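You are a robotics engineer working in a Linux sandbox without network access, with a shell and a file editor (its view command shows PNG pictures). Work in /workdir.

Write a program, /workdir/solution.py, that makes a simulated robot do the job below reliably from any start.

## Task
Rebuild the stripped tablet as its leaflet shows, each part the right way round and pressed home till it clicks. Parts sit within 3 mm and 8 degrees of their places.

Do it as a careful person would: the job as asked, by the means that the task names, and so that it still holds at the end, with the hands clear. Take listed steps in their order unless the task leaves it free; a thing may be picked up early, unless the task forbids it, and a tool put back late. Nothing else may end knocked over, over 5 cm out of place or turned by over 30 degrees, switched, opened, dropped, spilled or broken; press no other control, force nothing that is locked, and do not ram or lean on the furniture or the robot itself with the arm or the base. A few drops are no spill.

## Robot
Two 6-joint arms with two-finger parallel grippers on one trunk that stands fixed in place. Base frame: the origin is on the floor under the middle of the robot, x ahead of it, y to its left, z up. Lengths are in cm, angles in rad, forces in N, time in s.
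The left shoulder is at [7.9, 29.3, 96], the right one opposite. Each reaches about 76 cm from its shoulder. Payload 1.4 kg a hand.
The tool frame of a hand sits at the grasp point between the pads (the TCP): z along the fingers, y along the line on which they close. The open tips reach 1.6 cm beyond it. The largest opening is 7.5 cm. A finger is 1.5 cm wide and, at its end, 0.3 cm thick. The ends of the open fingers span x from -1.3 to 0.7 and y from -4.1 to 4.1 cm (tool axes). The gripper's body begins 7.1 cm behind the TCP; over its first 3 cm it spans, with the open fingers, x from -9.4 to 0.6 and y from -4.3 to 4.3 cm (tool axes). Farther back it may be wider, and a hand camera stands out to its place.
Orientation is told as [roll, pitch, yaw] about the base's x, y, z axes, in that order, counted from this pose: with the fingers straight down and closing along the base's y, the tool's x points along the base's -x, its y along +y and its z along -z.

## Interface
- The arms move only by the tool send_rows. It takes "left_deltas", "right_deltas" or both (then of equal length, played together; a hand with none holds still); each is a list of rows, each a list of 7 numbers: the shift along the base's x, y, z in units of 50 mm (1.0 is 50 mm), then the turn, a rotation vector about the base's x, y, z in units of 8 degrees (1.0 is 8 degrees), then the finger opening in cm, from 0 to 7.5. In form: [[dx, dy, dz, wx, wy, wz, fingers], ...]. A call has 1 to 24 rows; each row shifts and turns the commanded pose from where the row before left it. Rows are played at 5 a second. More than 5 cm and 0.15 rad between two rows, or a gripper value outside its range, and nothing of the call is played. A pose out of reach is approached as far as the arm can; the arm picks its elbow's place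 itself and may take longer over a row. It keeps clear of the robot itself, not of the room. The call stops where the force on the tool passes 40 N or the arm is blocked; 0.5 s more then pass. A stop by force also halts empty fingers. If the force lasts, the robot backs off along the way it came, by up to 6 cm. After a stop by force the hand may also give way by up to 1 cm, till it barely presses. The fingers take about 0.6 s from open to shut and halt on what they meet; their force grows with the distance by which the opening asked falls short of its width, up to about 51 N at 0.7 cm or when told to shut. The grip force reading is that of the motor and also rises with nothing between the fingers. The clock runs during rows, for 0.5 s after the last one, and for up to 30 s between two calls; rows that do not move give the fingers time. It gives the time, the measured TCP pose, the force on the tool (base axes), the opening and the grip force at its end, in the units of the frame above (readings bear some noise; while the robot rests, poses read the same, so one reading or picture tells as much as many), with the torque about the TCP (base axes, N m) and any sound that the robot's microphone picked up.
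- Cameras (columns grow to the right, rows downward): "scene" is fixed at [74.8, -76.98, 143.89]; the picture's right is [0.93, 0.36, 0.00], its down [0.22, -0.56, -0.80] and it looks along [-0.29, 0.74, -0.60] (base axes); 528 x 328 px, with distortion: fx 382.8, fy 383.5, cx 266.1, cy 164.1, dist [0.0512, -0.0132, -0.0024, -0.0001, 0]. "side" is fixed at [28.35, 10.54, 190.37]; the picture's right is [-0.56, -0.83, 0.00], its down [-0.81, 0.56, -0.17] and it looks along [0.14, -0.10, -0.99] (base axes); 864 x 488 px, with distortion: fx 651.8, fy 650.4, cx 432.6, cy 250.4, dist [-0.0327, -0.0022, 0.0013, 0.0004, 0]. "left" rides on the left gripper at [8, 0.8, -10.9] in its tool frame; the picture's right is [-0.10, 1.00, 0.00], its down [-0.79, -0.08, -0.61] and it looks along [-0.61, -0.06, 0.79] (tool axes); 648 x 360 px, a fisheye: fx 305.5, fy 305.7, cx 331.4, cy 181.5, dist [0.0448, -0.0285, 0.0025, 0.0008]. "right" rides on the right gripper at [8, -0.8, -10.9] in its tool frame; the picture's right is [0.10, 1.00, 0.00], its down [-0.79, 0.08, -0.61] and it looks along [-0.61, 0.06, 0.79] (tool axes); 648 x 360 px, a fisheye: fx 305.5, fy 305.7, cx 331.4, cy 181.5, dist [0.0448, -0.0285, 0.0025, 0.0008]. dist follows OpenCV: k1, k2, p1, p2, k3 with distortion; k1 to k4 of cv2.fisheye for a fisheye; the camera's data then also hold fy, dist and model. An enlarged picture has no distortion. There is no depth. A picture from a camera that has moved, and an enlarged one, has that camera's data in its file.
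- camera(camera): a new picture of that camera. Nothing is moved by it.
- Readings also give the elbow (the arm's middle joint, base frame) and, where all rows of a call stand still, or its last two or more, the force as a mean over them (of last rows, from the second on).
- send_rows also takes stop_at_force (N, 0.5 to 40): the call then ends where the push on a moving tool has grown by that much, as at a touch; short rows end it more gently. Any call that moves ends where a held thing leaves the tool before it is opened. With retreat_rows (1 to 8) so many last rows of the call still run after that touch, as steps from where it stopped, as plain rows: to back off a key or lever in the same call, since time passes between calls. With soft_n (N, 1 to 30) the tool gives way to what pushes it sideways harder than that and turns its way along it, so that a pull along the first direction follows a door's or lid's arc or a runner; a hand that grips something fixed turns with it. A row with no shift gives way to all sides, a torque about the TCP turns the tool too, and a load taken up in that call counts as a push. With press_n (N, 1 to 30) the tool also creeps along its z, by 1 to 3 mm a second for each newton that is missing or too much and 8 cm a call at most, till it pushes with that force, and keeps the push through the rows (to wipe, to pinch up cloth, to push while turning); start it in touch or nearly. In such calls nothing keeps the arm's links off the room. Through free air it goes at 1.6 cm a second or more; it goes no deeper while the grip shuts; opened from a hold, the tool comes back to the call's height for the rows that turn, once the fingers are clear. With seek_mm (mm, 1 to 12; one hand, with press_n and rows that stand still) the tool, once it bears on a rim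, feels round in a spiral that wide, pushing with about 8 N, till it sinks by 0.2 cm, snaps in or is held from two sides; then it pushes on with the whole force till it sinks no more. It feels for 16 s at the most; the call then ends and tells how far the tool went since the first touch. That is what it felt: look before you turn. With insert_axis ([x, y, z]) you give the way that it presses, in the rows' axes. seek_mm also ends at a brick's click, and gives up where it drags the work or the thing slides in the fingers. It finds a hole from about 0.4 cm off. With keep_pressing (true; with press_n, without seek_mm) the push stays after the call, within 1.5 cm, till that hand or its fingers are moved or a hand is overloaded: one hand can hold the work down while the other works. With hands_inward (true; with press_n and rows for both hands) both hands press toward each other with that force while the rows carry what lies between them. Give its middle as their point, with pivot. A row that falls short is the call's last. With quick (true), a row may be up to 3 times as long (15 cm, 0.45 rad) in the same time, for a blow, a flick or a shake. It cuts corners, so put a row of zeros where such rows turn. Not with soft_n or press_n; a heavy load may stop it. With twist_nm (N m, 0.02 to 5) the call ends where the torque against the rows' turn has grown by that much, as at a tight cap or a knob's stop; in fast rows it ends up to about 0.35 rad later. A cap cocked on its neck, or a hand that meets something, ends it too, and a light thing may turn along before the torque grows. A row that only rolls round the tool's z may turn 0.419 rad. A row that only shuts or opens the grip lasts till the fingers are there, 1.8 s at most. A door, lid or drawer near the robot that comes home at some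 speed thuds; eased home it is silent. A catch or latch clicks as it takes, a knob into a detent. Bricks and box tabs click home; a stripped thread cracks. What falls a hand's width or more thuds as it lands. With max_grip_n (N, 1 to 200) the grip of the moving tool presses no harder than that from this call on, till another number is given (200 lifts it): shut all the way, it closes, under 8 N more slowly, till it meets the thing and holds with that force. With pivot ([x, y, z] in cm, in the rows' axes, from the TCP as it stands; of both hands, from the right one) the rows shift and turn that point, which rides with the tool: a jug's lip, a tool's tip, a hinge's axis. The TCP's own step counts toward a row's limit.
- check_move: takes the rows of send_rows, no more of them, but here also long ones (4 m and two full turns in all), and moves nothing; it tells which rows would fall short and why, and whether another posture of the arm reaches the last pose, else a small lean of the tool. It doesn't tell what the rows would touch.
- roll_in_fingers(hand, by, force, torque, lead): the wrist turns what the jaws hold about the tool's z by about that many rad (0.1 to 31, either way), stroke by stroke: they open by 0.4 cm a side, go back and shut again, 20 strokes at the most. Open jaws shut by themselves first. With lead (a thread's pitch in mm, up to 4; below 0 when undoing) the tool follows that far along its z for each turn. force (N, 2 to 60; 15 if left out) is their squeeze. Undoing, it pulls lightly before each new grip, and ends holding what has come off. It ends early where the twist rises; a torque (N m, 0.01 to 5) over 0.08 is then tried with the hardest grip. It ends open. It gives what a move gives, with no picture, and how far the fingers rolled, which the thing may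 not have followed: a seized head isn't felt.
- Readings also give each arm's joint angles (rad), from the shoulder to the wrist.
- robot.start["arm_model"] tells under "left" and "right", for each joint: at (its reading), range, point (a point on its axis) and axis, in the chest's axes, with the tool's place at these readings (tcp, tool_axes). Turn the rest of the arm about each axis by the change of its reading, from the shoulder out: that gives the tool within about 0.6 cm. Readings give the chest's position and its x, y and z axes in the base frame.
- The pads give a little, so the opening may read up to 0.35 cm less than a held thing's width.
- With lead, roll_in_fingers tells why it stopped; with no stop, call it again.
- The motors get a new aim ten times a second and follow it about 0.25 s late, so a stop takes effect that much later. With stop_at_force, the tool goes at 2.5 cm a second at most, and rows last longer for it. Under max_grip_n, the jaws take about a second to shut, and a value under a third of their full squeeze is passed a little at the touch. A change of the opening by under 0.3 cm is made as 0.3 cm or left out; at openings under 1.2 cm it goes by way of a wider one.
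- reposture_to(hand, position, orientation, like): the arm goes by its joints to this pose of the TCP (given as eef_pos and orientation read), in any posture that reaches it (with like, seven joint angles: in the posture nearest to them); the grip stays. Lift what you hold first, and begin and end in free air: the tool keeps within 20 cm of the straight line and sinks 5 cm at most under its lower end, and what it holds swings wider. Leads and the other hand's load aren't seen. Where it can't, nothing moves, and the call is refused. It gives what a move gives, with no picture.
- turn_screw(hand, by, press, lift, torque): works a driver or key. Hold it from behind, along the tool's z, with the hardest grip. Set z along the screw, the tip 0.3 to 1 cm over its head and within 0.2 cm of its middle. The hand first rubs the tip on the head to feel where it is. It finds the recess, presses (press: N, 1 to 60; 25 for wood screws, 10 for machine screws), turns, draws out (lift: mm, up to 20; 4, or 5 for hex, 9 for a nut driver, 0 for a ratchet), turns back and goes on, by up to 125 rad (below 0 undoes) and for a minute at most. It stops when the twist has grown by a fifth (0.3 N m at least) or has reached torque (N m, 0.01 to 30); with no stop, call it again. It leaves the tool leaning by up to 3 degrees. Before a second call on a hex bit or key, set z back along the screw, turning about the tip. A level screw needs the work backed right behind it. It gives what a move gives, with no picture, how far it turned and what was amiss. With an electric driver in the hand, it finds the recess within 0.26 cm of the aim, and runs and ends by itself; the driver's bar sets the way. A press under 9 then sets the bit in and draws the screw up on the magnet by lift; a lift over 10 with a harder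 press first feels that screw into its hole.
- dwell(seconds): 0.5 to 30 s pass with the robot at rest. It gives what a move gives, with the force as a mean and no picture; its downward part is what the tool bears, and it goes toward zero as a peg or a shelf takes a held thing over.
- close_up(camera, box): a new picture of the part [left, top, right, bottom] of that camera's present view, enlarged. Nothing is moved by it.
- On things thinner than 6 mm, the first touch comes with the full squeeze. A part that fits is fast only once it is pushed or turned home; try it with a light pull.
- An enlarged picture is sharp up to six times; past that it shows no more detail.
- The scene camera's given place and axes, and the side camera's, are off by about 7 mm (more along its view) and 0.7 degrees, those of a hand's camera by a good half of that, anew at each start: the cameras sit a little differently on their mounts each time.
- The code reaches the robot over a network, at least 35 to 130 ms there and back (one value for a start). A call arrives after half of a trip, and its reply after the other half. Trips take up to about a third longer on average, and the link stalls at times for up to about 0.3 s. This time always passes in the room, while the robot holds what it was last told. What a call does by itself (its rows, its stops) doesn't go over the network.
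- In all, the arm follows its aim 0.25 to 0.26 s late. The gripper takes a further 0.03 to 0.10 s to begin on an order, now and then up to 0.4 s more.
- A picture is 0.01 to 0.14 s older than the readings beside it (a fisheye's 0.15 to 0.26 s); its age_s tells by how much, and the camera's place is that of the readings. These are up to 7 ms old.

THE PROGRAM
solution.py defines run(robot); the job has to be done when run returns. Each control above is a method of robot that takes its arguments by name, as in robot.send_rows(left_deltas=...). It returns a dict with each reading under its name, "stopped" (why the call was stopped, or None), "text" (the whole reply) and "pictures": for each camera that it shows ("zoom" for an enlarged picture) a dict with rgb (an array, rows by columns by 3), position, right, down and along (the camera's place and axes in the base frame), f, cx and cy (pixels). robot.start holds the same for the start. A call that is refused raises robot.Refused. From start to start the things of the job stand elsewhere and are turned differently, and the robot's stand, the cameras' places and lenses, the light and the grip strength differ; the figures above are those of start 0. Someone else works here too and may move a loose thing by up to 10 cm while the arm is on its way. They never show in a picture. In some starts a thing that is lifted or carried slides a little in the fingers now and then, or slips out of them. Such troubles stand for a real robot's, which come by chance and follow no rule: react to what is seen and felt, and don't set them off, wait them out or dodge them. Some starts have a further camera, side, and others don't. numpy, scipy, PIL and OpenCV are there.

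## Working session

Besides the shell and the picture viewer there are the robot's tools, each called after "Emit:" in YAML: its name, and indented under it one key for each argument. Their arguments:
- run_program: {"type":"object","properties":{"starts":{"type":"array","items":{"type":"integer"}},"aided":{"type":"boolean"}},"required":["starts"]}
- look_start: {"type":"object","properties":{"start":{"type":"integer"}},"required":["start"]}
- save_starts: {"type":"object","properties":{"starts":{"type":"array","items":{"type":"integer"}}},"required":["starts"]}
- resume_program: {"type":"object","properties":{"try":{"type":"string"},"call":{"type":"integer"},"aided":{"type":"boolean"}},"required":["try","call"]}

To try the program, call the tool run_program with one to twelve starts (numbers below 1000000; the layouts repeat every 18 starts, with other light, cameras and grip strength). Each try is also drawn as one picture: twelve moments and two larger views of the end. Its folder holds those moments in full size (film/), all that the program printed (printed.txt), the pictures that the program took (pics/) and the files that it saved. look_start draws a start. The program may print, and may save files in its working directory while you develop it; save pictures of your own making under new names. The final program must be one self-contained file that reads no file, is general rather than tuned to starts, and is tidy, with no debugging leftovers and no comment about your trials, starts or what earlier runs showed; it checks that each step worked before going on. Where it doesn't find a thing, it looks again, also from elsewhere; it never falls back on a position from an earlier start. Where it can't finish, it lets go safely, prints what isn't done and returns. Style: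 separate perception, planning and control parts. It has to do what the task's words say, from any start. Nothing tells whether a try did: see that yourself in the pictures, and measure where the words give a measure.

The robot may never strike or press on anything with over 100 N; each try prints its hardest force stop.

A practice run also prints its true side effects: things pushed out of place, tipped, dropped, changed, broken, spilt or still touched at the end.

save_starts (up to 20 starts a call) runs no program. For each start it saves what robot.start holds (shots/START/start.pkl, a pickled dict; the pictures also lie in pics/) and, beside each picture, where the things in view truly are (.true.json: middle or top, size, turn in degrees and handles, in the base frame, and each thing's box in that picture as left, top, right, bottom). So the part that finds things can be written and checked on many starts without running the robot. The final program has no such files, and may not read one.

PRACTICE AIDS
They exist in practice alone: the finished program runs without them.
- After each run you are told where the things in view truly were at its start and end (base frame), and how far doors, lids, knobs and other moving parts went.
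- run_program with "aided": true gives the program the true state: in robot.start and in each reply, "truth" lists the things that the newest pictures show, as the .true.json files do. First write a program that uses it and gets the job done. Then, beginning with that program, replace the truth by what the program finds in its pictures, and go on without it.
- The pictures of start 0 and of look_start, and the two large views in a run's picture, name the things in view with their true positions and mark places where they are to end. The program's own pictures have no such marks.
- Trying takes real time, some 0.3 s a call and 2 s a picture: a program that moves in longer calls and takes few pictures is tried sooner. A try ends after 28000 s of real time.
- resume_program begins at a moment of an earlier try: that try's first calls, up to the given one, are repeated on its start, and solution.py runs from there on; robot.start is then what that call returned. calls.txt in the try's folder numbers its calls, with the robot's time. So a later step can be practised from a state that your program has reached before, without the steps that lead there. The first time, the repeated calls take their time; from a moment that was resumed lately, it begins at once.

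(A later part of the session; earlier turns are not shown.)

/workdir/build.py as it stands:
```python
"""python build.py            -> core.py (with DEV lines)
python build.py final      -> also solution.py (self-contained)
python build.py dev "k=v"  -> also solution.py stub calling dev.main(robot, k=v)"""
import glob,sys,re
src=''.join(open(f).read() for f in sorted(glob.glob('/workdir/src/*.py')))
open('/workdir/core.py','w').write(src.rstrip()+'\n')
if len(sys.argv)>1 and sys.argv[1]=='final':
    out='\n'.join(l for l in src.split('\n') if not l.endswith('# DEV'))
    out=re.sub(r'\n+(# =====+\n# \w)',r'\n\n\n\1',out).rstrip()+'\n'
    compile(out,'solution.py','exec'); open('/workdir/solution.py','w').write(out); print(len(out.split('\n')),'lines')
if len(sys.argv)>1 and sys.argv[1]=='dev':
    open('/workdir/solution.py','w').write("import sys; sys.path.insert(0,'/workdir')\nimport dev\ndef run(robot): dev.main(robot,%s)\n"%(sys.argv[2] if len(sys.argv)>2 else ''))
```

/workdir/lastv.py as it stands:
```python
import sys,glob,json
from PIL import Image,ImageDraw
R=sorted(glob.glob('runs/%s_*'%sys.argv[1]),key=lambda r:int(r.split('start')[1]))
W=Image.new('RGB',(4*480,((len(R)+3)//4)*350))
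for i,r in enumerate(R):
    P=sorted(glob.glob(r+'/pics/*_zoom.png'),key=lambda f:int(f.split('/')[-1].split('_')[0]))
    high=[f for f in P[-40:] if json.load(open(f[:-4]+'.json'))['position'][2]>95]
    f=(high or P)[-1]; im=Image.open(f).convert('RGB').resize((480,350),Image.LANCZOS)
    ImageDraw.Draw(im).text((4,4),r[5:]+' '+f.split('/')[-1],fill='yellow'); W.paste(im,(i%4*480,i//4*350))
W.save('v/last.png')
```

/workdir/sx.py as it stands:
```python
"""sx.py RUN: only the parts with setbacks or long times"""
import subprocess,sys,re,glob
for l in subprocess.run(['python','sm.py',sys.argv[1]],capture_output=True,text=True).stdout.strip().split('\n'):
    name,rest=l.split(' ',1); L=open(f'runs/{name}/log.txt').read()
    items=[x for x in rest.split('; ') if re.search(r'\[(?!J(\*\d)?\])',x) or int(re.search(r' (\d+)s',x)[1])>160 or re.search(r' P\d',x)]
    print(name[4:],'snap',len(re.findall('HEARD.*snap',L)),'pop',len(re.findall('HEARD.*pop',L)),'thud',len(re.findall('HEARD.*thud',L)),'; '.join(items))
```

```bash
cd /workdir; cp final_054.py solution.py; grep -v "#" runs/056_start211/log.txt | tail -34
```

```text
  62  190.8 cover [63.661 36.962 74.2  ] 92.28260326685191
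  62  190.8 hold cost 0.009746168065216552 0.7657499999999999
  70  200.6    up t 0.00 score 0.96 [65.309 38.033 76.924] tilt 7.2 told [ 43.65  37.09 100.29] dip 33.86 room 3.3
  70  200.6    up t 0.00 score 0.96 [65.309 38.032 76.92 ] tilt 7.2 told [ 43.65  37.09 100.29] dip 33.85 room 3.3
  70  200.6    up t 0.00 score 0.96 [65.309 38.031 76.926] tilt 7.2 told [ 43.65  37.09 100.3 ] dip 33.85 room 3.3
  70  200.6    up t 1.80 score 0.96 [65.317 38.024 76.917] tilt 7.2 told [ 43.66  37.09 100.32] dip 33.80 room 3.3
  78  209.3    down t 0.00 score 0.58 [65.057 37.677 76.198] tilt 11.9 told [50.9  36.59 90.7 ] dip 25.54 room 1.7
  78  209.3    down t 0.00 score 0.58 [65.052 37.677 76.201] tilt 11.9 told [50.9  36.59 90.7 ] dip 25.54 room 1.7
  78  209.3    down t 0.00 score 0.58 [65.06  37.681 76.193] tilt 11.9 told [50.9  36.59 90.7 ] dip 25.53 room 1.7
  78  209.3    down t 1.70 score 0.59 [65.054 37.673 76.199] tilt 11.9 told [50.91 36.57 90.7 ] dip 25.51 room 1.7
  86  218.5    up t 0.00 score 0.96 [65.416 37.707 76.864] tilt 7.1 told [ 43.84  36.44 100.71] dip 32.88 room 3.2
  86  218.5    up t 0.00 score 0.96 [65.407 37.707 76.862] tilt 7.1 told [ 43.83  36.44 100.71] dip 32.89 room 3.2
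  86  218.5    up t 0.00 score 0.96 [65.407 37.708 76.86 ] tilt 7.1 told [ 43.83  36.44 100.71] dip 32.89 room 3.2
  86  218.5    up t 1.60 score 0.96 [65.405 37.708 76.87 ] tilt 7.1 told [ 43.82  36.44 100.72] dip 32.90 room 3.2
  94  227.0    down t 0.00 score 0.59 [64.942 37.792 76.184] tilt 11.9 told [50.87 36.64 90.54] dip 25.20 room 1.8
  94  227.0    down t 0.00 score 0.59 [64.956 37.793 76.179] tilt 11.9 told [50.88 36.64 90.54] dip 25.19 room 1.8
  94  227.0    down t 0.00 score 0.58 [64.952 37.793 76.182] tilt 11.9 told [50.88 36.64 90.54] dip 25.19 room 1.8
  94  227.0    down t 1.50 score 0.59 [64.952 37.795 76.182] tilt 11.9 told [50.89 36.64 90.54] dip 25.16 room 1.8
 102  236.3    up t 0.00 score 0.96 [65.348 37.713 76.824] tilt 7.1 told [ 43.89  36.43 100.3 ] dip 33.00 room 3.3
 102  236.3    up t 0.00 score 0.96 [65.347 37.712 76.828] tilt 7.1 told [ 43.89  36.43 100.3 ] dip 33.00 room 3.3
 102  236.3    up t 0.00 score 0.95 [65.35  37.712 76.825] tilt 7.1 told [ 43.89  36.43 100.3 ] dip 33.01 room 3.3
 102  236.3    up t 1.60 score 0.96 [65.35  37.713 76.831] tilt 7.1 told [ 43.88  36.43 100.31] dip 33.02 room 3.3
 110  244.9    down t 0.00 score 0.59 [64.978 37.847 76.209] tilt 12.0 told [50.93 36.66 90.76] dip 24.81 room 1.8
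 110  244.9    down t 0.00 score 0.59 [64.972 37.847 76.215] tilt 12.0 told [50.93 36.66 90.76] dip 24.81 room 1.8
 110  244.9    down t 0.00 score 0.58 [64.979 37.852 76.206] tilt 12.0 told [50.93 36.66 90.76] dip 24.81 room 1.8
 110  244.9    down t 1.70 score 0.59 [64.98  37.848 76.212] tilt 12.0 told [50.94 36.66 90.76] dip 24.80 room 1.8
 118  254.0    up t 0.00 score 0.96 [65.331 37.909 76.844] tilt 7.1 told [ 43.86  36.65 100.15] dip 33.65 room 3.3
 118  254.0    up t 0.00 score 0.96 [65.332 37.909 76.844] tilt 7.1 told [ 43.86  36.65 100.15] dip 33.65 room 3.3
 118  254.0    up t 0.00 score 0.96 [65.332 37.909 76.842] tilt 7.1 told [ 43.86  36.65 100.15] dip 33.66 room 3.3
 118  254.0    up t 1.60 score 0.96 [65.28  37.858 76.822] tilt 7.1 told [ 43.75  36.6  100.18] dip 33.92 room 3.3
 126  262.6    down t 0.00 score 0.59 [65.002 37.65  76.17 ] tilt 11.9 told [50.88 36.52 90.59] dip 25.38 room 1.8
 126  262.6    down t 0.00 score 0.58 [64.995 37.657 76.175] tilt 11.9 told [50.88 36.52 90.59] dip 25.38 room 1.8
 126  262.6    down t 0.00 score 0.59 [64.996 37.66  76.172] tilt 11.9 told [50.88 36.52 90.59] dip 25.38 room 1.8
 126  262.6    down t 1.60 score 0.59 [64.998 37.657 76.171] tilt 11.9 told [50.89 36.51 90.59] dip 25.35 room 1.8
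```

```bash
cd /workdir; df -h . | tail -1; du -sh runs; python build.py dev
```

```text
/dev/vda        252G   18G   64G  22% /
16G	runs
```

Emit:
run_program:
  starts: [211,212,213,214,215,216,217,218,219,220,221,227]
  aided: true

```text
start 211: the program ran to its end; ended at 2034 s after 1404 calls; force stops 0; side effects: none; picture: runs/057_start211/film.png
truly, at the start (base frame, cm): tablet main board middle [46.3, -27.2, 75.6], turned -60.0 degrees; tablet socket board middle [51.2, -35.7, 75.7], turned -60.0 degrees; large shield can middle [38.9, -27.5, 75.5], turned -60.0 degrees; small shield can middle [41.5, -32.0, 75.5], turned -60.0 degrees; copper heat sink middle [44.9, -37.8, 75.5], turned -60.0 degrees; tablet ribbon middle [62.5, -34.5, 75.6], turned -60.0 degrees; rear camera middle [43.5, 39.4, 75.8], turned -99.0 degrees; selfie camera middle [42.9, 35.2, 75.7], turned -99.0 degrees; modem middle [48.4, -43.8, 75.6], turned -60.0 degrees; headphone socket middle [42.2, 31.0, 75.7], turned -99.0 degrees; vibration motor middle [54.2, -40.7, 75.6], turned -60.0 degrees; antenna middle [41.4, 25.8, 75.7], turned -99.0 degrees; antenna middle [47.3, 26.4, 75.7], turned -99.0 degrees; tablet speaker middle [48.9, 36.7, 75.8], turned -99.0 degrees; tablet speaker middle [48.1, 31.8, 75.8], turned -99.0 degrees; tablet battery middle [45.1, 2.6, 75.0], turned 54.0 degrees
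truly, at the end (base frame, cm): tablet main board middle [58.1, 4.0, 74.7], turned -88.0 degrees; tablet socket board middle [46.1, 3.6, 74.8], turned -89.0 degrees; large shield can middle [58.6, 5.4, 75.0], turned -87.0 degrees; small shield can middle [58.8, 2.2, 75.0], turned -88.0 degrees; copper heat sink middle [58.7, 4.0, 75.3], turned -88.0 degrees; tablet ribbon middle [51.5, 3.8, 75.0], turned -88.0 degrees; rear camera middle [58.0, 13.2, 74.9], turned -88.0 degrees; selfie camera middle [58.7, 10.4, 74.8], turned -88.0 degrees; modem middle [53.8, 13.3, 74.8], turned -88.0 degrees; headphone socket middle [53.2, -6.8, 74.9], turned -89.0 degrees; vibration motor middle [52.0, -4.6, 74.8], turned -88.0 degrees; antenna middle [56.6, -5.7, 74.8], turned -88.0 degrees; antenna middle [59.5, -3.4, 74.8], turned -88.0 degrees; tablet speaker middle [48.0, -5.5, 74.9], turned -88.0 degrees; tablet speaker middle [47.4, 12.9, 74.9], turned -88.0 degrees; tablet battery middle [51.6, -0.2, 74.9], turned -88.0 degrees
Done: every part has clicked home.
calls 1404 pics 427 clock 2034 real 3387 cpu 325

start 212: the program ran to its end; ended at 1525 s after 1058 calls; force stops 0; side effects: none; picture: runs/057_start212/film.png
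truly, at the start (base frame, cm): tablet main board middle [43.7, -5.9, 75.6], turned -84.0 degrees; tablet socket board middle [44.7, -15.6, 75.7], turned -84.0 degrees; large shield can middle [36.9, -3.1, 75.5], turned -84.0 degrees; small shield can middle [37.4, -8.2, 75.5], turned -84.0 degrees; copper heat sink middle [38.1, -14.9, 75.5], turned -84.0 degrees; tablet ribbon middle [55.4, -19.2, 75.6], turned -84.0 degrees; rear camera middle [24.6, 48.5, 75.8], turned -78.0 degrees; selfie camera middle [25.4, 44.3, 75.7], turned -78.0 degrees; modem middle [38.7, -21.8, 75.6], turned -84.0 degrees; headphone socket middle [26.3, 40.0, 75.7], turned -78.0 degrees; vibration motor middle [45.2, -21.4, 75.6], turned -84.0 degrees; antenna middle [27.4, 35.0, 75.7], turned -78.0 degrees; antenna middle [32.7, 37.6, 75.7], turned -78.0 degrees; tablet speaker middle [30.6, 47.8, 75.8], turned -78.0 degrees; tablet speaker middle [31.6, 42.9, 75.8], turned -78.0 degrees; tablet battery middle [57.2, 25.4, 74.5], turned -51.0 degrees
truly, at the end (base frame, cm): tablet main board middle [44.4, 17.9, 74.7], turned -90.0 degrees; tablet socket board middle [32.4, 17.9, 74.8], turned -90.0 degrees; large shield can middle [45.0, 19.3, 75.0], turned -90.0 degrees; small shield can middle [45.0, 16.1, 75.0], turned -90.0 degrees; copper heat sink middle [45.0, 17.9, 75.3], turned -90.0 degrees; tablet ribbon middle [37.8, 17.9, 75.0], turned -90.0 degrees; rear camera middle [44.6, 27.1, 74.9], turned -90.0 degrees; selfie camera middle [45.2, 24.3, 74.8], turned -90.0 degrees; modem middle [40.4, 27.3, 74.8], turned -90.0 degrees; headphone socket middle [39.1, 7.3, 74.9], turned -90.0 degrees; vibration motor middle [38.0, 9.5, 74.8], turned -90.0 degrees; antenna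 middle [42.6, 8.3, 74.8], turned -90.0 degrees; antenna middle [45.6, 10.5, 74.8], turned -90.0 degrees; tablet speaker middle [34.0, 8.7, 74.9], turned -90.0 degrees; tablet speaker middle [34.0, 27.1, 74.9], turned -90.0 degrees; tablet battery middle [37.8, 21.9, 74.9], turned -90.0 degrees
Done: every part has clicked home.
calls 1058 pics 338 clock 1525 real 2810 cpu 270

start 213: the program ran to its end; ended at 1974 s after 1378 calls; force stops 0; side effects: none; picture: runs/057_start213/film.png
truly, at the start (base frame, cm): tablet main board middle [51.3, -5.1, 75.6], turned -85.0 degrees; tablet socket board middle [52.1, -14.9, 75.7], turned -85.0 degrees; large shield can middle [44.6, -2.2, 75.5], turned -85.0 degrees; small shield can middle [45.0, -7.3, 75.5], turned -85.0 degrees; copper heat sink middle [45.5, -14.0, 75.5], turned -85.0 degrees; tablet ribbon middle [62.8, -18.7, 75.6], turned -85.0 degrees; rear camera middle [38.4, 54.4, 75.8], turned -95.0 degrees; selfie camera middle [38.1, 50.1, 75.7], turned -95.0 degrees; modem middle [46.0, -20.9, 75.6], turned -85.0 degrees; headphone socket middle [37.7, 45.8, 75.7], turned -95.0 degrees; vibration motor middle [52.5, -20.7, 75.6], turned -85.0 degrees; antenna middle [37.2, 40.6, 75.7], turned -95.0 degrees; antenna middle [43.1, 41.6, 75.7], turned -95.0 degrees; tablet speaker middle [44.0, 52.0, 75.8], turned -95.0 degrees; tablet speaker middle [43.6, 47.0, 75.8], turned -95.0 degrees; tablet battery middle [64.1, -6.8, 75.7], turned 144.0 degrees
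truly, at the end (base frame, cm): tablet main board middle [56.3, 18.3, 74.7], turned -91.0 degrees; tablet socket board middle [44.3, 18.5, 74.8], turned -91.0 degrees; large shield can middle [56.9, 19.7, 75.0], turned -91.0 degrees; small shield can middle [56.9, 16.5, 75.0], turned -91.0 degrees; copper heat sink middle [56.9, 18.3, 75.3], turned -92.0 degrees; tablet ribbon middle [49.8, 18.4, 75.0], turned -91.0 degrees; rear camera middle [56.6, 27.5, 74.9], turned -91.0 degrees; selfie camera middle [57.2, 24.7, 74.8], turned -91.0 degrees; modem middle [52.4, 27.8, 74.8], turned -90.0 degrees; headphone socket middle [51.0, 7.8, 74.9], turned -91.0 degrees; vibration motor middle [49.8, 10.0, 74.8], turned -89.0 degrees; antenna middle [54.4, 8.7, 74.8], turned -90.0 degrees; antenna middle [57.4, 10.9, 74.8], turned -91.0 degrees; tablet speaker middle [45.8, 9.3, 74.9], turned -91.0 degrees; tablet speaker middle [46.0, 27.7, 74.9], turned -91.0 degrees; tablet battery middle [49.7, 14.4, 74.9], turned -90.0 degrees
Done: every part has clicked home.
calls 1378 pics 429 clock 1974 real 3337 cpu 336

start 214: the program ran to its end; ended at 1558 s after 1093 calls; force stops 0; side effects: none; picture: runs/057_start214/film.png
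truly, at the start (base frame, cm): tablet main board middle [41.1, -8.9, 75.6], turned -104.0 degrees; tablet socket board middle [38.7, -18.4, 75.7], turned -104.0 degrees; large shield can middle [35.6, -4.0, 75.5], turned -104.0 degrees; small shield can middle [34.3, -9.0, 75.5], turned -104.0 degrees; copper heat sink middle [32.7, -15.5, 75.5], turned -104.0 degrees; tablet ribbon middle [47.7, -25.4, 75.6], turned -104.0 degrees; rear camera middle [24.3, 42.6, 75.8], turned -86.0 degrees; selfie camera middle [24.5, 38.3, 75.7], turned -86.0 degrees; modem middle [31.1, -22.2, 75.6], turned -104.0 degrees; headphone socket middle [24.8, 34.0, 75.7], turned -86.0 degrees; vibration motor middle [37.3, -24.1, 75.6], turned -104.0 degrees; antenna middle [25.1, 28.8, 75.7], turned -86.0 degrees; antenna middle [30.8, 30.7, 75.7], turned -86.0 degrees; tablet speaker middle [30.1, 41.1, 75.8], turned -86.0 degrees; tablet speaker middle [30.4, 36.1, 75.8], turned -86.0 degrees; tablet battery middle [50.4, -13.9, 75.7], turned 55.0 degrees
truly, at the end (base frame, cm): tablet main board middle [44.5, 13.0, 74.7], turned -90.0 degrees; tablet socket board middle [32.5, 13.0, 74.8], turned -90.0 degrees; large shield can middle [45.1, 14.4, 75.0], turned -90.0 degrees; small shield can middle [45.1, 11.2, 75.0], turned -90.0 degrees; copper heat sink middle [45.1, 13.0, 75.3], turned -90.0 degrees; tablet ribbon middle [37.9, 13.0, 75.0], turned -90.0 degrees; rear camera middle [44.7, 22.2, 74.9], turned -90.0 degrees; selfie camera middle [45.3, 19.4, 74.8], turned -90.0 degrees; modem middle [40.5, 22.4, 74.8], turned -90.0 degrees; headphone socket middle [39.2, 2.4, 74.9], turned -90.0 degrees; vibration motor middle [38.1, 4.6, 74.8], turned -88.0 degrees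; antenna middle [42.6, 3.4, 74.8], turned -90.0 degrees; antenna middle [45.7, 5.6, 74.8], turned -90.0 degrees; tablet speaker middle [34.1, 3.8, 74.9], turned -90.0 degrees; tablet speaker middle [34.1, 22.2, 74.9], turned -90.0 degrees; tablet battery middle [37.9, 9.0, 74.9], turned -90.0 degrees
Done: every part has clicked home.
calls 1093 pics 345 clock 1558 real 2734 cpu 247

start 215: the program ran to its end; ended at 2108 s after 1423 calls; force stops 0; side effects: none; picture: runs/057_start215/film.png
truly, at the start (base frame, cm): tablet main board middle [47.5, -29.6, 75.6], turned -89.0 degrees; tablet socket board middle [47.7, -39.3, 75.7], turned -89.0 degrees; large shield can middle [41.0, -26.1, 75.5], turned -89.0 degrees; small shield can middle [41.1, -31.3, 75.5], turned -89.0 degrees; copper heat sink middle [41.2, -38.0, 75.5], turned -89.0 degrees; tablet ribbon middle [58.1, -43.8, 75.6], turned -89.0 degrees; rear camera middle [37.5, 35.6, 75.8], turned -90.0 degrees; selfie camera middle [37.5, 31.3, 75.7], turned -90.0 degrees; modem middle [41.3, -44.9, 75.6], turned -89.0 degrees; headphone socket middle [37.6, 27.0, 75.7], turned -90.0 degrees; vibration motor middle [47.8, -45.1, 75.6], turned -89.0 degrees; antenna middle [37.6, 21.8, 75.7], turned -90.0 degrees; antenna middle [43.3, 23.4, 75.7], turned -90.0 degrees; tablet speaker middle [43.3, 33.8, 75.8], turned -90.0 degrees; tablet speaker middle [43.3, 28.8, 75.8], turned -90.0 degrees; tablet battery middle [47.4, -23.0, 75.4], turned 93.0 degrees
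truly, at the end (base frame, cm): tablet main board middle [58.0, -2.2, 74.7], turned -89.0 degrees; tablet socket board middle [46.0, -2.4, 74.8], turned -90.0 degrees; large shield can middle [58.5, -0.8, 75.0], turned -89.0 degrees; small shield can middle [58.6, -4.0, 75.0], turned -89.0 degrees; copper heat sink middle [58.6, -2.2, 75.3], turned -89.0 degrees; tablet ribbon middle [51.4, -2.3, 75.0], turned -89.0 degrees; rear camera middle [58.1, 7.0, 74.9], turned -89.0 degrees; selfie camera middle [58.7, 4.2, 74.8], turned -90.0 degrees; modem middle [53.9, 7.1, 74.8], turned -89.0 degrees; headphone socket middle [52.9, -12.9, 74.9], turned -88.0 degrees; vibration motor middle [51.7, -10.7, 74.8], turned -89.0 degrees; antenna middle [56.3, -11.8, 74.8], turned -89.0 degrees; antenna middle [59.3, -9.6, 74.8], turned -89.0 degrees; tablet speaker middle [47.7, -11.5, 74.9], turned -89.0 degrees; tablet speaker middle [47.5, 6.9, 74.9], turned -89.0 degrees; tablet battery middle [51.3, 1.7, 74.9], turned -88.0 degrees
Done: every part has clicked home.
calls 1423 pics 441 clock 2108 real 3456 cpu 359

start 216: the program ran to its end; ended at 2075 s after 1538 calls; force stops 0; side effects: none; picture: runs/057_start216/film.png
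truly, at the start (base frame, cm): tablet main board middle [55.5, -11.2, 75.6], turned -104.0 degrees; tablet socket board middle [53.0, -20.7, 75.7], turned -104.0 degrees; large shield can middle [50.0, -6.2, 75.5], turned -104.0 degrees; small shield can middle [48.7, -11.3, 75.5], turned -104.0 degrees; copper heat sink middle [47.1, -17.8, 75.5], turned -104.0 degrees; tablet ribbon middle [61.9, -27.9, 75.6], turned -106.0 degrees; rear camera middle [42.3, 49.1, 75.8], turned -80.0 degrees; selfie camera middle [43.1, 45.0, 75.7], turned -80.0 degrees; modem middle [45.4, -24.4, 75.6], turned -104.0 degrees; headphone socket middle [43.8, 40.7, 75.7], turned -80.0 degrees; vibration motor middle [51.6, -26.3, 75.6], turned -104.0 degrees; antenna middle [44.8, 35.6, 75.7], turned -80.0 degrees; antenna middle [50.2, 38.1, 75.7], turned -80.0 degrees; tablet speaker middle [48.3, 48.3, 75.8], turned -80.0 degrees; tablet speaker middle [49.2, 43.4, 75.8], turned -80.0 degrees; tablet battery middle [63.9, -22.6, 75.7], turned 30.0 degrees
truly, at the end (base frame, cm): tablet main board middle [58.6, 12.5, 74.7], turned -91.0 degrees; tablet socket board middle [46.6, 12.7, 74.8], turned -91.0 degrees; large shield can middle [59.2, 13.9, 75.0], turned -91.0 degrees; small shield can middle [59.2, 10.7, 75.0], turned -91.0 degrees; copper heat sink middle [59.2, 12.5, 75.3], turned -91.0 degrees; tablet ribbon middle [52.0, 12.6, 75.0], turned -91.0 degrees; rear camera middle [58.9, 21.7, 74.9], turned -92.0 degrees; selfie camera middle [59.5, 18.9, 74.8], turned -92.0 degrees; modem middle [54.7, 22.0, 74.8], turned -91.0 degrees; headphone socket middle [53.2, 2.0, 74.9], turned -92.0 degrees; vibration motor middle [52.1, 4.2, 74.8], turned -97.0 degrees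; antenna middle [59.7, 5.1, 74.8], turned -91.0 degrees; antenna middle [56.6, 3.0, 74.8], turned -91.0 degrees; tablet speaker middle [48.0, 3.5, 74.9], turned -91.0 degrees; tablet speaker middle [48.3, 21.9, 74.9], turned -91.0 degrees; tablet battery middle [51.9, 8.6, 74.9], turned -91.0 degrees
Done: every part has clicked home.
calls 1538 pics 468 clock 2075 real 3523 cpu 356

start 217: the program ran to its end; ended at 1736 s after 1258 calls; force stops 0; side effects: none; picture: runs/057_start217/film.png
truly, at the start (base frame, cm): tablet main board middle [35.1, -15.2, 75.6], turned -90.0 degrees; tablet socket board middle [35.1, -25.0, 75.7], turned -90.0 degrees; large shield can middle [28.6, -11.7, 75.5], turned -90.0 degrees; small shield can middle [28.6, -16.9, 75.5], turned -90.0 degrees; copper heat sink middle [28.6, -23.6, 75.5], turned -90.0 degrees; tablet ribbon middle [45.5, -29.6, 75.6], turned -90.0 degrees; rear camera middle [27.3, 49.4, 75.8], turned -94.0 degrees; selfie camera middle [27.0, 45.2, 75.7], turned -94.0 degrees; modem middle [28.6, -30.5, 75.6], turned -90.0 degrees; headphone socket middle [26.7, 40.8, 75.7], turned -94.0 degrees; vibration motor middle [35.1, -30.8, 75.6], turned -90.0 degrees; antenna middle [26.3, 35.7, 75.7], turned -94.0 degrees; antenna middle [32.1, 36.8, 75.7], turned -94.0 degrees; tablet speaker middle [32.9, 47.2, 75.8], turned -94.0 degrees; tablet speaker middle [32.5, 42.2, 75.8], turned -94.0 degrees; tablet battery middle [28.5, 7.6, 74.9], turned -143.0 degrees
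truly, at the end (base frame, cm): tablet main board middle [44.9, 8.3, 74.7], turned -89.0 degrees; tablet socket board middle [32.9, 8.1, 74.8], turned -90.0 degrees; large shield can middle [45.5, 9.7, 75.0], turned -89.0 degrees; small shield can middle [45.5, 6.5, 75.0], turned -88.0 degrees; copper heat sink middle [45.5, 8.3, 75.3], turned -89.0 degrees; tablet ribbon middle [38.4, 8.2, 75.0], turned -89.0 degrees; rear camera middle [44.9, 17.5, 74.9], turned -89.0 degrees; selfie camera middle [45.6, 14.7, 74.8], turned -90.0 degrees; modem middle [40.7, 17.6, 74.8], turned -89.0 degrees; headphone socket middle [39.9, -2.4, 74.9], turned -89.0 degrees; vibration motor middle [38.6, -0.2, 74.8], turned -89.0 degrees; antenna middle [43.3, -1.3, 74.8], turned -89.0 degrees; antenna middle [46.2, 0.9, 74.8], turned -89.0 degrees; tablet speaker middle [34.7, -1.1, 74.9], turned -89.0 degrees; tablet speaker middle [34.4, 17.3, 74.9], turned -89.0 degrees; tablet battery middle [38.4, 4.2, 74.9], turned -89.0 degrees
Done: every part has clicked home.
calls 1258 pics 398 clock 1736 real 3021 cpu 284

start 218: the program ran to its end; ended at 2204 s after 1589 calls; force stops 0; side effects: none; picture: runs/057_start218/film.png
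truly, at the start (base frame, cm): tablet main board middle [58.3, -27.3, 75.6], turned -102.0 degrees; tablet socket board middle [56.3, -36.9, 75.7], turned -102.0 degrees; large shield can middle [52.7, -22.6, 75.5], turned -102.0 degrees; small shield can middle [51.6, -27.7, 75.5], turned -102.0 degrees; copper heat sink middle [50.3, -34.3, 75.5], turned -102.0 degrees; tablet ribbon middle [65.5, -43.6, 75.6], turned -102.0 degrees; rear camera middle [48.1, 37.8, 75.8], turned -107.0 degrees; selfie camera middle [46.9, 33.8, 75.7], turned -107.0 degrees; modem middle [48.9, -41.0, 75.6], turned -102.0 degrees; headphone socket middle [45.7, 29.6, 75.7], turned -107.0 degrees; vibration motor middle [55.2, -42.7, 75.6], turned -102.0 degrees; antenna middle [44.2, 24.6, 75.7], turned -107.0 degrees; antenna middle [50.1, 24.5, 75.7], turned -107.0 degrees; tablet speaker middle [53.1, 34.4, 75.8], turned -107.0 degrees; tablet speaker middle [51.7, 29.6, 75.8], turned -107.0 degrees; tablet battery middle [44.4, -16.7, 74.5], turned -90.0 degrees
truly, at the end (base frame, cm): tablet main board middle [63.9, -1.8, 74.7], turned -83.0 degrees; tablet socket board middle [52.0, -3.3, 74.8], turned -83.0 degrees; large shield can middle [64.3, -0.4, 75.0], turned -83.0 degrees; small shield can middle [64.7, -3.6, 75.0], turned -83.0 degrees; copper heat sink middle [64.5, -1.8, 75.3], turned -83.0 degrees; tablet ribbon middle [57.4, -2.7, 75.0], turned -83.0 degrees; rear camera middle [62.9, 7.3, 74.9], turned -83.0 degrees; selfie camera middle [63.9, 4.6, 74.8], turned -83.0 degrees; modem middle [58.8, 7.0, 74.8], turned -82.0 degrees; headphone socket middle [60.1, -13.0, 74.9], turned -83.0 degrees; vibration motor middle [58.6, -11.0, 74.8], turned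 -83.0 degrees; antenna middle [63.3, -11.6, 74.8], turned -83.0 degrees; antenna middle [66.0, -9.0, 74.8], turned -83.0 degrees; tablet speaker middle [54.7, -12.3, 74.9], turned -83.0 degrees; tablet speaker middle [52.4, 6.0, 74.9], turned -83.0 degrees; tablet battery middle [57.8, -6.6, 74.9], turned -83.0 degrees
Done: every part has clicked home.
calls 1589 pics 467 clock 2204 real 3627 cpu 392

start 219: the program ran to its end; ended at 1855 s after 1316 calls; force stops 0; side effects: none; picture: runs/057_start219/film.png
truly, at the start (base frame, cm): tablet main board middle [41.5, -26.3, 75.6], turned -87.0 degrees; tablet socket board middle [42.1, -36.1, 75.7], turned -87.0 degrees; large shield can middle [34.8, -23.3, 75.5], turned -87.0 degrees; small shield can middle [35.1, -28.5, 75.5], turned -87.0 degrees; copper heat sink middle [35.5, -35.2, 75.5], turned -87.0 degrees; tablet ribbon middle [52.7, -40.1, 75.6], turned -87.0 degrees; rear camera middle [36.6, 33.0, 75.8], turned -91.0 degrees; selfie camera middle [36.5, 28.8, 75.7], turned -91.0 degrees; modem middle [36.0, -42.1, 75.6], turned -87.0 degrees; headphone socket middle [36.4, 24.4, 75.7], turned -91.0 degrees; vibration motor middle [42.5, -42.0, 75.6], turned -87.0 degrees; antenna middle [36.3, 19.2, 75.7], turned -91.0 degrees; antenna middle [42.1, 20.6, 75.7], turned -91.0 degrees; tablet speaker middle [42.3, 31.0, 75.8], turned -91.0 degrees; tablet speaker middle [42.2, 26.0, 75.8], turned -91.0 degrees; tablet battery middle [41.1, -1.8, 75.0], turned 21.0 degrees
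truly, at the end (base frame, cm): tablet main board middle [51.2, -2.4, 74.7], turned -90.0 degrees; tablet socket board middle [39.2, -2.2, 74.8], turned -91.0 degrees; large shield can middle [51.8, -1.0, 75.0], turned -90.0 degrees; small shield can middle [51.8, -4.2, 75.0], turned -90.0 degrees; copper heat sink middle [51.8, -2.4, 75.3], turned -90.0 degrees; tablet ribbon middle [44.7, -2.3, 75.0], turned -91.0 degrees; rear camera middle [51.5, 6.8, 74.9], turned -91.0 degrees; selfie camera middle [52.1, 4.0, 74.8], turned -91.0 degrees; modem middle [47.3, 7.1, 74.8], turned -91.0 degrees; headphone socket middle [45.9, -12.9, 74.9], turned -92.0 degrees; vibration motor middle [44.7, -10.7, 74.8], turned -90.0 degrees; antenna middle [49.3, -11.9, 74.8], turned -91.0 degrees; antenna middle [52.3, -9.8, 74.8], turned -90.0 degrees; tablet speaker middle [40.7, -11.4, 74.9], turned -91.0 degrees; tablet speaker middle [40.9, 7.0, 74.9], turned -91.0 degrees; tablet battery middle [44.7, 1.7, 74.9], turned -91.0 degrees
Done: every part has clicked home.
calls 1316 pics 399 clock 1855 real 3155 cpu 307

start 220: the program ran to its end; ended at 2022 s after 1525 calls; force stops 0; side effects: none; picture: runs/057_start220/film.png
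truly, at the start (base frame, cm): tablet main board middle [45.9, -16.8, 75.6], turned -90.0 degrees; tablet socket board middle [45.9, -26.6, 75.7], turned -90.0 degrees; large shield can middle [39.4, -13.4, 75.5], turned -90.0 degrees; small shield can middle [39.4, -18.6, 75.5], turned -90.0 degrees; copper heat sink middle [39.4, -25.3, 75.5], turned -90.0 degrees; tablet ribbon middle [56.3, -31.2, 75.6], turned -90.0 degrees; rear camera middle [40.2, 46.2, 75.8], turned -86.0 degrees; selfie camera middle [40.5, 42.0, 75.7], turned -86.0 degrees; modem middle [39.5, -32.2, 75.6], turned -90.0 degrees; headphone socket middle [40.9, 37.6, 75.7], turned -86.0 degrees; vibration motor middle [46.0, -32.5, 75.6], turned -90.0 degrees; antenna middle [41.2, 32.4, 75.7], turned -86.0 degrees; antenna middle [46.8, 34.4, 75.7], turned -86.0 degrees; tablet speaker middle [46.1, 44.8, 75.8], turned -86.0 degrees; tablet speaker middle [46.5, 39.8, 75.8], turned -86.0 degrees; tablet battery middle [70.9, 15.0, 74.5], turned -169.0 degrees
truly, at the end (base frame, cm): tablet main board middle [60.8, 7.9, 74.7], turned -83.0 degrees; tablet socket board middle [48.9, 6.3, 74.8], turned -83.0 degrees; large shield can middle [61.2, 9.4, 75.0], turned -83.0 degrees; small shield can middle [61.6, 6.2, 75.0], turned -82.0 degrees; copper heat sink middle [61.3, 8.0, 75.3], turned -83.0 degrees; tablet ribbon middle [54.3, 7.0, 75.0], turned -82.0 degrees; rear camera middle [59.7, 17.0, 74.9], turned -82.0 degrees; selfie camera middle [60.7, 14.3, 74.8], turned -83.0 degrees; modem middle [55.5, 16.7, 74.8], turned -82.0 degrees; headphone socket middle [57.0, -3.3, 74.9], turned -83.0 degrees; vibration motor middle [55.5, -1.3, 74.8], turned -85.0 degrees; antenna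 middle [60.2, -1.9, 74.8], turned -82.0 degrees; antenna middle [62.9, 0.7, 74.8], turned -82.0 degrees; tablet speaker middle [51.7, -2.6, 74.9], turned -82.0 degrees; tablet speaker middle [49.2, 15.6, 74.9], turned -82.0 degrees; tablet battery middle [53.7, 11.0, 74.9], turned -82.0 degrees
Done: every part has clicked home.
calls 1525 pics 466 clock 2022 real 3431 cpu 349

start 221: the program ran to its end; ended at 1740 s after 1189 calls; force stops 0; side effects: none; picture: runs/057_start221/film.png
truly, at the start (base frame, cm): tablet main board middle [42.6, -27.5, 75.6], turned -86.0 degrees; tablet socket board middle [43.3, -37.2, 75.7], turned -86.0 degrees; large shield can middle [35.9, -24.5, 75.5], turned -86.0 degrees; small shield can middle [36.2, -29.7, 75.5], turned -86.0 degrees; copper heat sink middle [36.7, -36.4, 75.5], turned -86.0 degrees; tablet ribbon middle [53.9, -41.2, 75.6], turned -86.0 degrees; rear camera middle [33.3, 28.8, 75.8], turned -88.0 degrees; selfie camera middle [33.5, 24.6, 75.7], turned -88.0 degrees; modem middle [37.2, -43.2, 75.6], turned -86.0 degrees; headphone socket middle [33.6, 20.2, 75.7], turned -88.0 degrees; vibration motor middle [43.7, -43.1, 75.6], turned -86.0 degrees; antenna middle [33.7, 15.0, 75.7], turned -88.0 degrees; antenna middle [39.4, 16.8, 75.7], turned -88.0 degrees; tablet speaker middle [39.1, 27.1, 75.8], turned -88.0 degrees; tablet speaker middle [39.3, 22.2, 75.8], turned -88.0 degrees; tablet battery middle [56.5, -19.8, 75.2], turned 28.0 degrees
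truly, at the end (base frame, cm): tablet main board middle [49.3, -1.9, 74.7], turned -90.0 degrees; tablet socket board middle [37.3, -1.9, 74.8], turned -90.0 degrees; large shield can middle [49.9, -0.5, 75.0], turned -90.0 degrees; small shield can middle [49.9, -3.7, 75.0], turned -90.0 degrees; copper heat sink middle [49.9, -1.9, 75.3], turned -91.0 degrees; tablet ribbon middle [42.7, -1.9, 75.0], turned -90.0 degrees; rear camera middle [49.5, 7.3, 74.9], turned -90.0 degrees; selfie camera middle [50.1, 4.5, 74.8], turned -90.0 degrees; modem middle [45.3, 7.5, 74.8], turned -90.0 degrees; headphone socket middle [44.1, -12.5, 74.9], turned -90.0 degrees; vibration motor middle [42.9, -10.3, 74.8], turned -90.0 degrees; antenna middle [47.5, -11.5, 74.8], turned -90.0 degrees; antenna middle [50.5, -9.3, 74.8], turned -90.0 degrees; tablet speaker middle [38.9, -11.1, 74.9], turned -90.0 degrees; tablet speaker middle [38.9, 7.3, 74.9], turned -90.0 degrees; tablet battery middle [42.7, -5.9, 74.9], turned -90.0 degrees
Done: every part has clicked home.
calls 1189 pics 368 clock 1740 real 3035 cpu 359

start 227: the program ran to its end; ended at 2044 s after 1444 calls; force stops 0; side effects: none; picture: runs/057_start227/film.png
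truly, at the start (base frame, cm): tablet main board middle [56.6, -19.5, 75.6], turned -96.0 degrees; tablet socket board middle [55.5, -29.3, 75.7], turned -96.0 degrees; large shield can middle [50.5, -15.4, 75.5], turned -96.0 degrees; small shield can middle [50.0, -20.6, 75.5], turned -96.0 degrees; copper heat sink middle [49.2, -27.2, 75.5], turned -96.0 degrees; tablet ribbon middle [65.3, -35.0, 75.6], turned -96.0 degrees; rear camera middle [46.3, 37.4, 75.8], turned -84.0 degrees; selfie camera middle [46.8, 33.2, 75.7], turned -84.0 degrees; modem middle [48.5, -34.1, 75.6], turned -96.0 degrees; headphone socket middle [47.2, 28.9, 75.7], turned -84.0 degrees; vibration motor middle [54.9, -35.1, 75.6], turned -96.0 degrees; antenna middle [47.7, 23.7, 75.7], turned -84.0 degrees; antenna middle [53.3, 25.8, 75.7], turned -84.0 degrees; tablet speaker middle [52.3, 36.1, 75.8], turned -84.0 degrees; tablet speaker middle [52.8, 31.2, 75.8], turned -84.0 degrees; tablet battery middle [73.2, -12.5, 74.8], turned -14.0 degrees
truly, at the end (base frame, cm): tablet main board middle [63.2, 3.0, 74.7], turned -84.0 degrees; tablet socket board middle [51.2, 1.8, 74.8], turned -84.0 degrees; large shield can middle [63.6, 4.5, 75.0], turned -84.0 degrees; small shield can middle [63.9, 1.3, 75.0], turned -83.0 degrees; copper heat sink middle [63.8, 3.1, 75.3], turned -84.0 degrees; tablet ribbon middle [56.6, 2.4, 75.0], turned -84.0 degrees; rear camera middle [62.4, 12.2, 74.9], turned -84.0 degrees; selfie camera middle [63.3, 9.5, 74.8], turned -84.0 degrees; modem middle [58.2, 12.0, 74.8], turned -83.0 degrees; headphone socket middle [59.0, -8.0, 74.9], turned -84.0 degrees; vibration motor middle [57.6, -6.0, 74.8], turned -85.0 degrees; antenna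 middle [65.1, -4.2, 74.8], turned -86.0 degrees; antenna middle [62.3, -6.7, 74.8], turned -85.0 degrees; tablet speaker middle [53.7, -7.1, 74.9], turned -84.0 degrees; tablet speaker middle [51.9, 11.2, 74.9], turned -84.0 degrees; tablet battery middle [57.0, -1.6, 74.9], turned -84.0 degrees
Done: every part has clicked home.
calls 1444 pics 433 clock 2044 real 3374 cpu 334
```

```bash
cd /workdir; cp final_054.py solution.py; python sx.py 057
```

```text
start211 snap 18 pop 0 thud 0 surv@6 209s; clea@116 119s [shell or a tray has moved*2]; heatsink@450 73s f18 [slid,J*2]; mode@552 151s L3 f30 [slid,held thing left tool]; cove@1246 232s L3 f30 [cover has moved,shell or a tray has moved*2]
start212 snap 18 pop 0 thud 0 surv@6 195s
start213 snap 18 pop 0 thud 0 surv@6 214s; clea@100 20s [shell or a tray has moved]; batt@1146 205s L2 f12
start214 snap 18 pop 0 thud 0 surv@6 202s [)]
start215 snap 18 pop 0 thud 0 surv@6 203s; clea@60 134s [shell or a tray has moved*2]; mainboar@144 134s L2 f18 [held thing left tool,main board is not in fingers]; batt@1074 203s L5 f12 [battery can't be taken as pl,fingers missed battery,work is not where it was]; cove@1288 204s L2 f30 [shell or a tray has moved*2]
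start216 snap 19 pop 1 thud 0 surv@6 204s; clea@93 32s [shell or a tray has moved]; batt@1128 76s L2 f18 [battery has moved]; batt@1193 213s L3 f18 [battery can't be taken as pl]; cove@1338 274s L2 P4 f24 [POP,shell or a tray has moved]
start217 snap 18 pop 0 thud 0 surv@6 178s; selfcame@570 67s L2 [selfie camera can't be taken]
start218 snap 18 pop 0 thud 0 surv@6 163s; clea@94 236s L2 [J*2,shell or a tray has moved*3,battery is not where it was]; heatsink@481 176s L2 f24 [held thing left tool,heat sink is not in fingers]; ribb@598 97s L2 [slid]; cove@1454 203s f24 [shell or a tray has moved*2]
start219 snap 19 pop 1 thud 0 surv@6 192s; clea@103 97s [shell or a tray has moved]; mainboar@168 94s L2 f24 [held thing left tool,main board is not in fingers,main board can't be taken as]; batt@1099 181s L2 P4 f12 [POP]
start220 snap 18 pop 0 thud 0 surv@6 184s; clea@61 21s [shell or a tray has moved]; sockboar@160 286s L7 l14 f12 [fingers missed socket board*4,J*2,slid*2]; batt@1284 91s L2 f18 [battery has moved]; cove@1349 252s L3 f24 [out of reach,cover is other way round,shell or a tray has moved]
start221 snap 18 pop 0 thud 0 surv@6 196s; selfcame@447 290s L2 [held thing left tool,selfie camera is not in fing]; batt@1003 130s L2 f12 [held thing left tool,battery is not in fingers]
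start227 snap 18 pop 0 thud 0 surv@6 188s; clea@101 51s [shell or a tray has moved*2]; cove@1318 179s f30 [shell or a tray has moved*2]
```

```bash
cd /workdir; cp -r src src_057; python lastv.py 057; awk '/== fit cover/{p=1} p' runs/057_start220/log.txt | grep -v "#\|servo" | cut -c1-220 | head -60; echo; awk '/== fit socket/{p=1} /== fit large/{p=0} p' runs/057_start220/log.txt | grep -v "#\|servo" | cut -c1-220 | head -70
```

```text
1349 1761.9 CHECKPOINT 1349 == fit cover pics 422 real 3101s cpu 313s
1349 1761.9    haul 5.9 against inf [-3.447 -2.893  0.   ]
1349 1761.9    slide cover left spot [10.7   6.7   0.99] shift [-3.447 -2.893  0.   ] pitch 10
1356 1780.2    SETBACK out of reach
1356 1780.2    haul 5.5 against 7.8 [-2.298 -1.928  0.   ]
1356 1780.2    slide cover left spot [-10.7   -6.7    0.99] shift [-2.298 -1.928  0.   ] pitch 10
1366 1802.1    went [-2.588 -2.091 -0.043] hand turned [-0.006  0.008  0.004] lag [ 0.019  0.013  0.031  0.047 -0.024  0.021]
1371 1807.6    dragged to [65.327 38.24  74.174] yaw -17 tilt 0
1371 1807.6    haul 19.6 against 5.0 [-1.5  0.   0. ]
1371 1807.6    route left cost 5.0 + 0.2 pitch 34 at [-0.091  0.     1.9  ] w 6.2 open 7.2 7.5 final tilt 0.00
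1393 1837.0    closed w 6.17 tips at [-0.165  0.017  1.721]
1404 1855.5    watch [-0.154 -0.089  5.757  0.008  0.012  0.004] 
1404 1855.5    WAY -0.52 cover
1406 1858.6    watch [-0.045 -0.079  0.897 -0.004  0.012 -0.002] 
1406 1858.6    WAY -0.57 cover
1409 1861.5    watch [-0.051 -0.081  0.885 -0.004  0.012 -0.003] 
1409 1861.5    WAY -0.56 cover
1409 1861.5    SETBACK the cover is the other way round
1409 1861.5    route left cost 0.0 + 0.1 pitch 34 at [ 0.167 -0.015  1.721] w 6.3 open 7.3 None [-30.925  -5.191   0.07    0.      0.     -0.973] tilt 0.00
1429 1888.4    landed [-0.453  0.161  0.764  0.002  0.017  0.003] gap 0.54 drop 0.00
1432 1890.9    landed [-0.524  0.005  0.683 -0.004  0.023  0.007] gap 0.38 drop 0.00
1435 1893.5    landed [-0.722 -0.16   0.633 -0.013  0.028  0.013] gap 0.20 drop 0.00
1439 1897.8    lies [-0.768 -0.114  0.371 -0.048  0.001  0.014]
1439 1897.8    route left cost 0.2 + 0.1 pitch 10 at [-0.  -0.4  1.9] w 2.4 open 3.4 4.359999999999999 final tilt 0.00
1455 1917.0    closed w 2.35 tips at [-0.004 -0.307  2.007]
1467 1936.9    watch [ 0.263 -0.235  5.543  0.002  0.005 -0.006] 
1469 1940.0    watch [ 0.166  0.277  1.137  0.008  0.002 -0.001] 
1471 1941.6    watch [ 0.248  0.468  1.066  0.015 -0.002 -0.   ] 
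1473 1943.3    watch [ 0.111  0.228  1.064  0.006  0.003 -0.002] 
1475 1945.0    watch [ 0.141  0.35   1.056  0.011  0.002 -0.002] 
1478 1948.0    watch [-0.014  0.026  0.298 -0.005  0.009 -0.001] 
1478 1948.0    landed [-0.014  0.025  0.058 -0.005  0.009 -0.002] gap -0.10 drop 0.00
1482 1952.7    watch [-0.019  0.032  0.223  0.     0.003 -0.002] 
1482 1952.7    lies [-0.019  0.032 -0.017  0.     0.003 -0.002]
1494 1973.2    pushed 12 lag 5.7 tip [-0.189  0.126  3.161]
1495 1975.0    pushed 18 lag 8.0 tip [-0.183  0.135  3.148]
1496 1976.8    HEARD heard: snap
1496 1976.8    pushed 24 lag 10.3 tip [-0.177  0.15   3.029]
1504 1986.4    watch [ 0.019  0.028  0.105  0.001 -0.001 -0.   ] 
1504 1986.4    DONE cover [ 0.019  0.028 -0.025  0.001 -0.001 -0.   ] 
1504 1986.4    shell at [-0.293 -4.297  0.     0.     0.    -0.002]
1504 1986.4    slide cover left spot [0.   0.   3.11] shift [ 4.298 -0.28   0.   ] pitch 10
1515 2005.7    went [ 5.274 -0.857 -0.455] hand turned [-0.014 -0.036 -0.014] lag [-0.026  0.06  -0.001 -0.045  0.058 -0.006]
1516 2007.3    went [ 5.267 -0.83  -0.4  ] hand turned [-0.014 -0.035 -0.013] lag [-0.029  0.041  0.019 -0.008  0.061  0.003]
1517 2008.9    went [ 5.246 -0.799 -0.352] hand turned [-0.023 -0.031  0.003] lag [-0.028  0.028  0.026  0.035  0.071 -0.002]
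1522 2014.5    SETBACK the shell or a tray has moved
1522 2014.5    shell at [0.718 0.729 0.    0.    0.    0.14 ]

 160  304.6 CHECKPOINT 160 == fit socket board pics 64 real 992s cpu 146s
 160  304.6    route right cost 0.9 + 0.1 pitch 20 at [-0.   -0.25 -0.12] w 4.4 open 5.4 6.4 final tilt 0.00
 175  326.4    closed w 4.31 tips at [ 0.01  -0.31  -0.296]
 192  346.0    landed [-0.033  0.031  0.049  0.013 -0.009  0.007] gap 0.02 drop 0.31
 197  351.6    lies [-0.098  0.225  0.     0.     0.     0.015]
 197  351.6    route left cost 0.6 + 0.1 pitch 10 at [-0.   -0.4  -0.12] w 4.4 open 5.4 6.4 final tilt 0.00
 213  378.9    SETBACK the fingers missed the socket board
 213  378.9    route right cost 1.0 + 0.1 pitch 20 at [-0.   -0.25 -0.12] w 4.4 open 5.4 6.4 final tilt 0.00
 230  405.4    SETBACK the fingers missed the socket board
 230  405.4    route left cost 1.6 + 0.1 pitch 10 at [-0.    -0.675  0.045] w 4.4 open 5.4 6.4 final tilt 0.00
 249  435.1    SETBACK the fingers missed the socket board
 249  435.1    route left cost 2.1 + 0.1 pitch 28 at [-0.    -0.159 -0.12 ] w 4.4 open 5.4 6.4 final tilt 0.00
 266  457.0    SETBACK the fingers missed the socket board
 266  457.0    route left cost 3.1 + 0.2 pitch 10 at [-0.4   0.   -0.12] w 1.6 open 2.6 3.6 final tilt 0.00
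 278  473.9    JUMP [ 0.003 -0.529  0.023  0.001 -0.001  0.001] doubt 0.09
 280  475.4    JUMP [ 0.002 -0.532  0.022  0.001 -0.001  0.001] doubt 0.09
 281  476.9    closed w 1.50 tips at [-0.487 -0.539 -0.125]
 286  481.8    SLID [ 0.064 -0.291 -0.025 -0.177  0.001  0.04 ]
 290  486.4    SLID [-0.064 -0.289  0.074 -0.064  0.005 -0.044]
 297  492.8    landed [ 0.029  0.112  0.266  0.001 -0.009  0.007] gap 0.25 drop 0.03
 300  495.4    landed [ 0.023  0.13   0.266 -0.004 -0.009  0.011] gap 0.24 drop 0.03
 303  498.0    landed [ 0.018  0.14   0.26  -0.007 -0.008  0.008] gap 0.24 drop 0.03
 311  504.1    landed [ 0.101  0.113  0.257 -0.014 -0.011  0.004] gap 0.22 drop 0.03
 314  506.7    landed [ 0.1    0.113  0.257 -0.013 -0.011  0.004] gap 0.22 drop 0.03
 317  509.3    landed [ 0.101  0.114  0.258 -0.013 -0.011  0.004] gap 0.22 drop 0.03
 323  514.1    landed [ 0.111  0.115  0.259 -0.013 -0.011  0.004] gap 0.22 drop 0.03
 326  516.8    landed [ 0.113  0.118  0.258 -0.012 -0.011  0.004] gap 0.22 drop 0.03
 329  519.4    landed [ 0.115  0.124  0.258 -0.013 -0.012  0.004] gap 0.22 drop 0.03
 339  528.0    landed [ 0.123  0.125  0.263 -0.012 -0.012  0.004] gap 0.23 drop 0.03
 342  530.5    landed [ 0.124  0.125  0.26  -0.011 -0.012  0.004] gap 0.22 drop 0.03
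 345  533.1    landed [ 0.124  0.126  0.258 -0.012 -0.012  0.004] gap 0.22 drop 0.03
 349  537.2    lies [-0.774  0.698  0.028  0.013 -0.001  0.022]
 349  537.2    route left cost 3.2 + 0.2 pitch 10 at [-0.4   0.   -0.12] w 1.6 open 2.6 3.6 final tilt 0.00
 360  552.9    closed w 1.52 tips at [-0.437 -0.    -0.013]
 376  567.0    landed [-0.018 -0.03   0.065  0.003 -0.006 -0.004] gap 0.05 drop 0.00
 380  571.1    lies [ 0.005 -0.012  0.     0.     0.    -0.005]
 391  587.6    HEARD heard: snap
 391  587.6    pushed 12 lag 4.3 tip [ 0.136 -0.35   0.268]
 395  591.3    DONE socket board [ 0.014  0.011  0.     0.     0.    -0.002] TRUE tablet socket board [43.6, 8.4, 74.8] yaw -90.0 tilt 0 z [74.6, 75.1]
```

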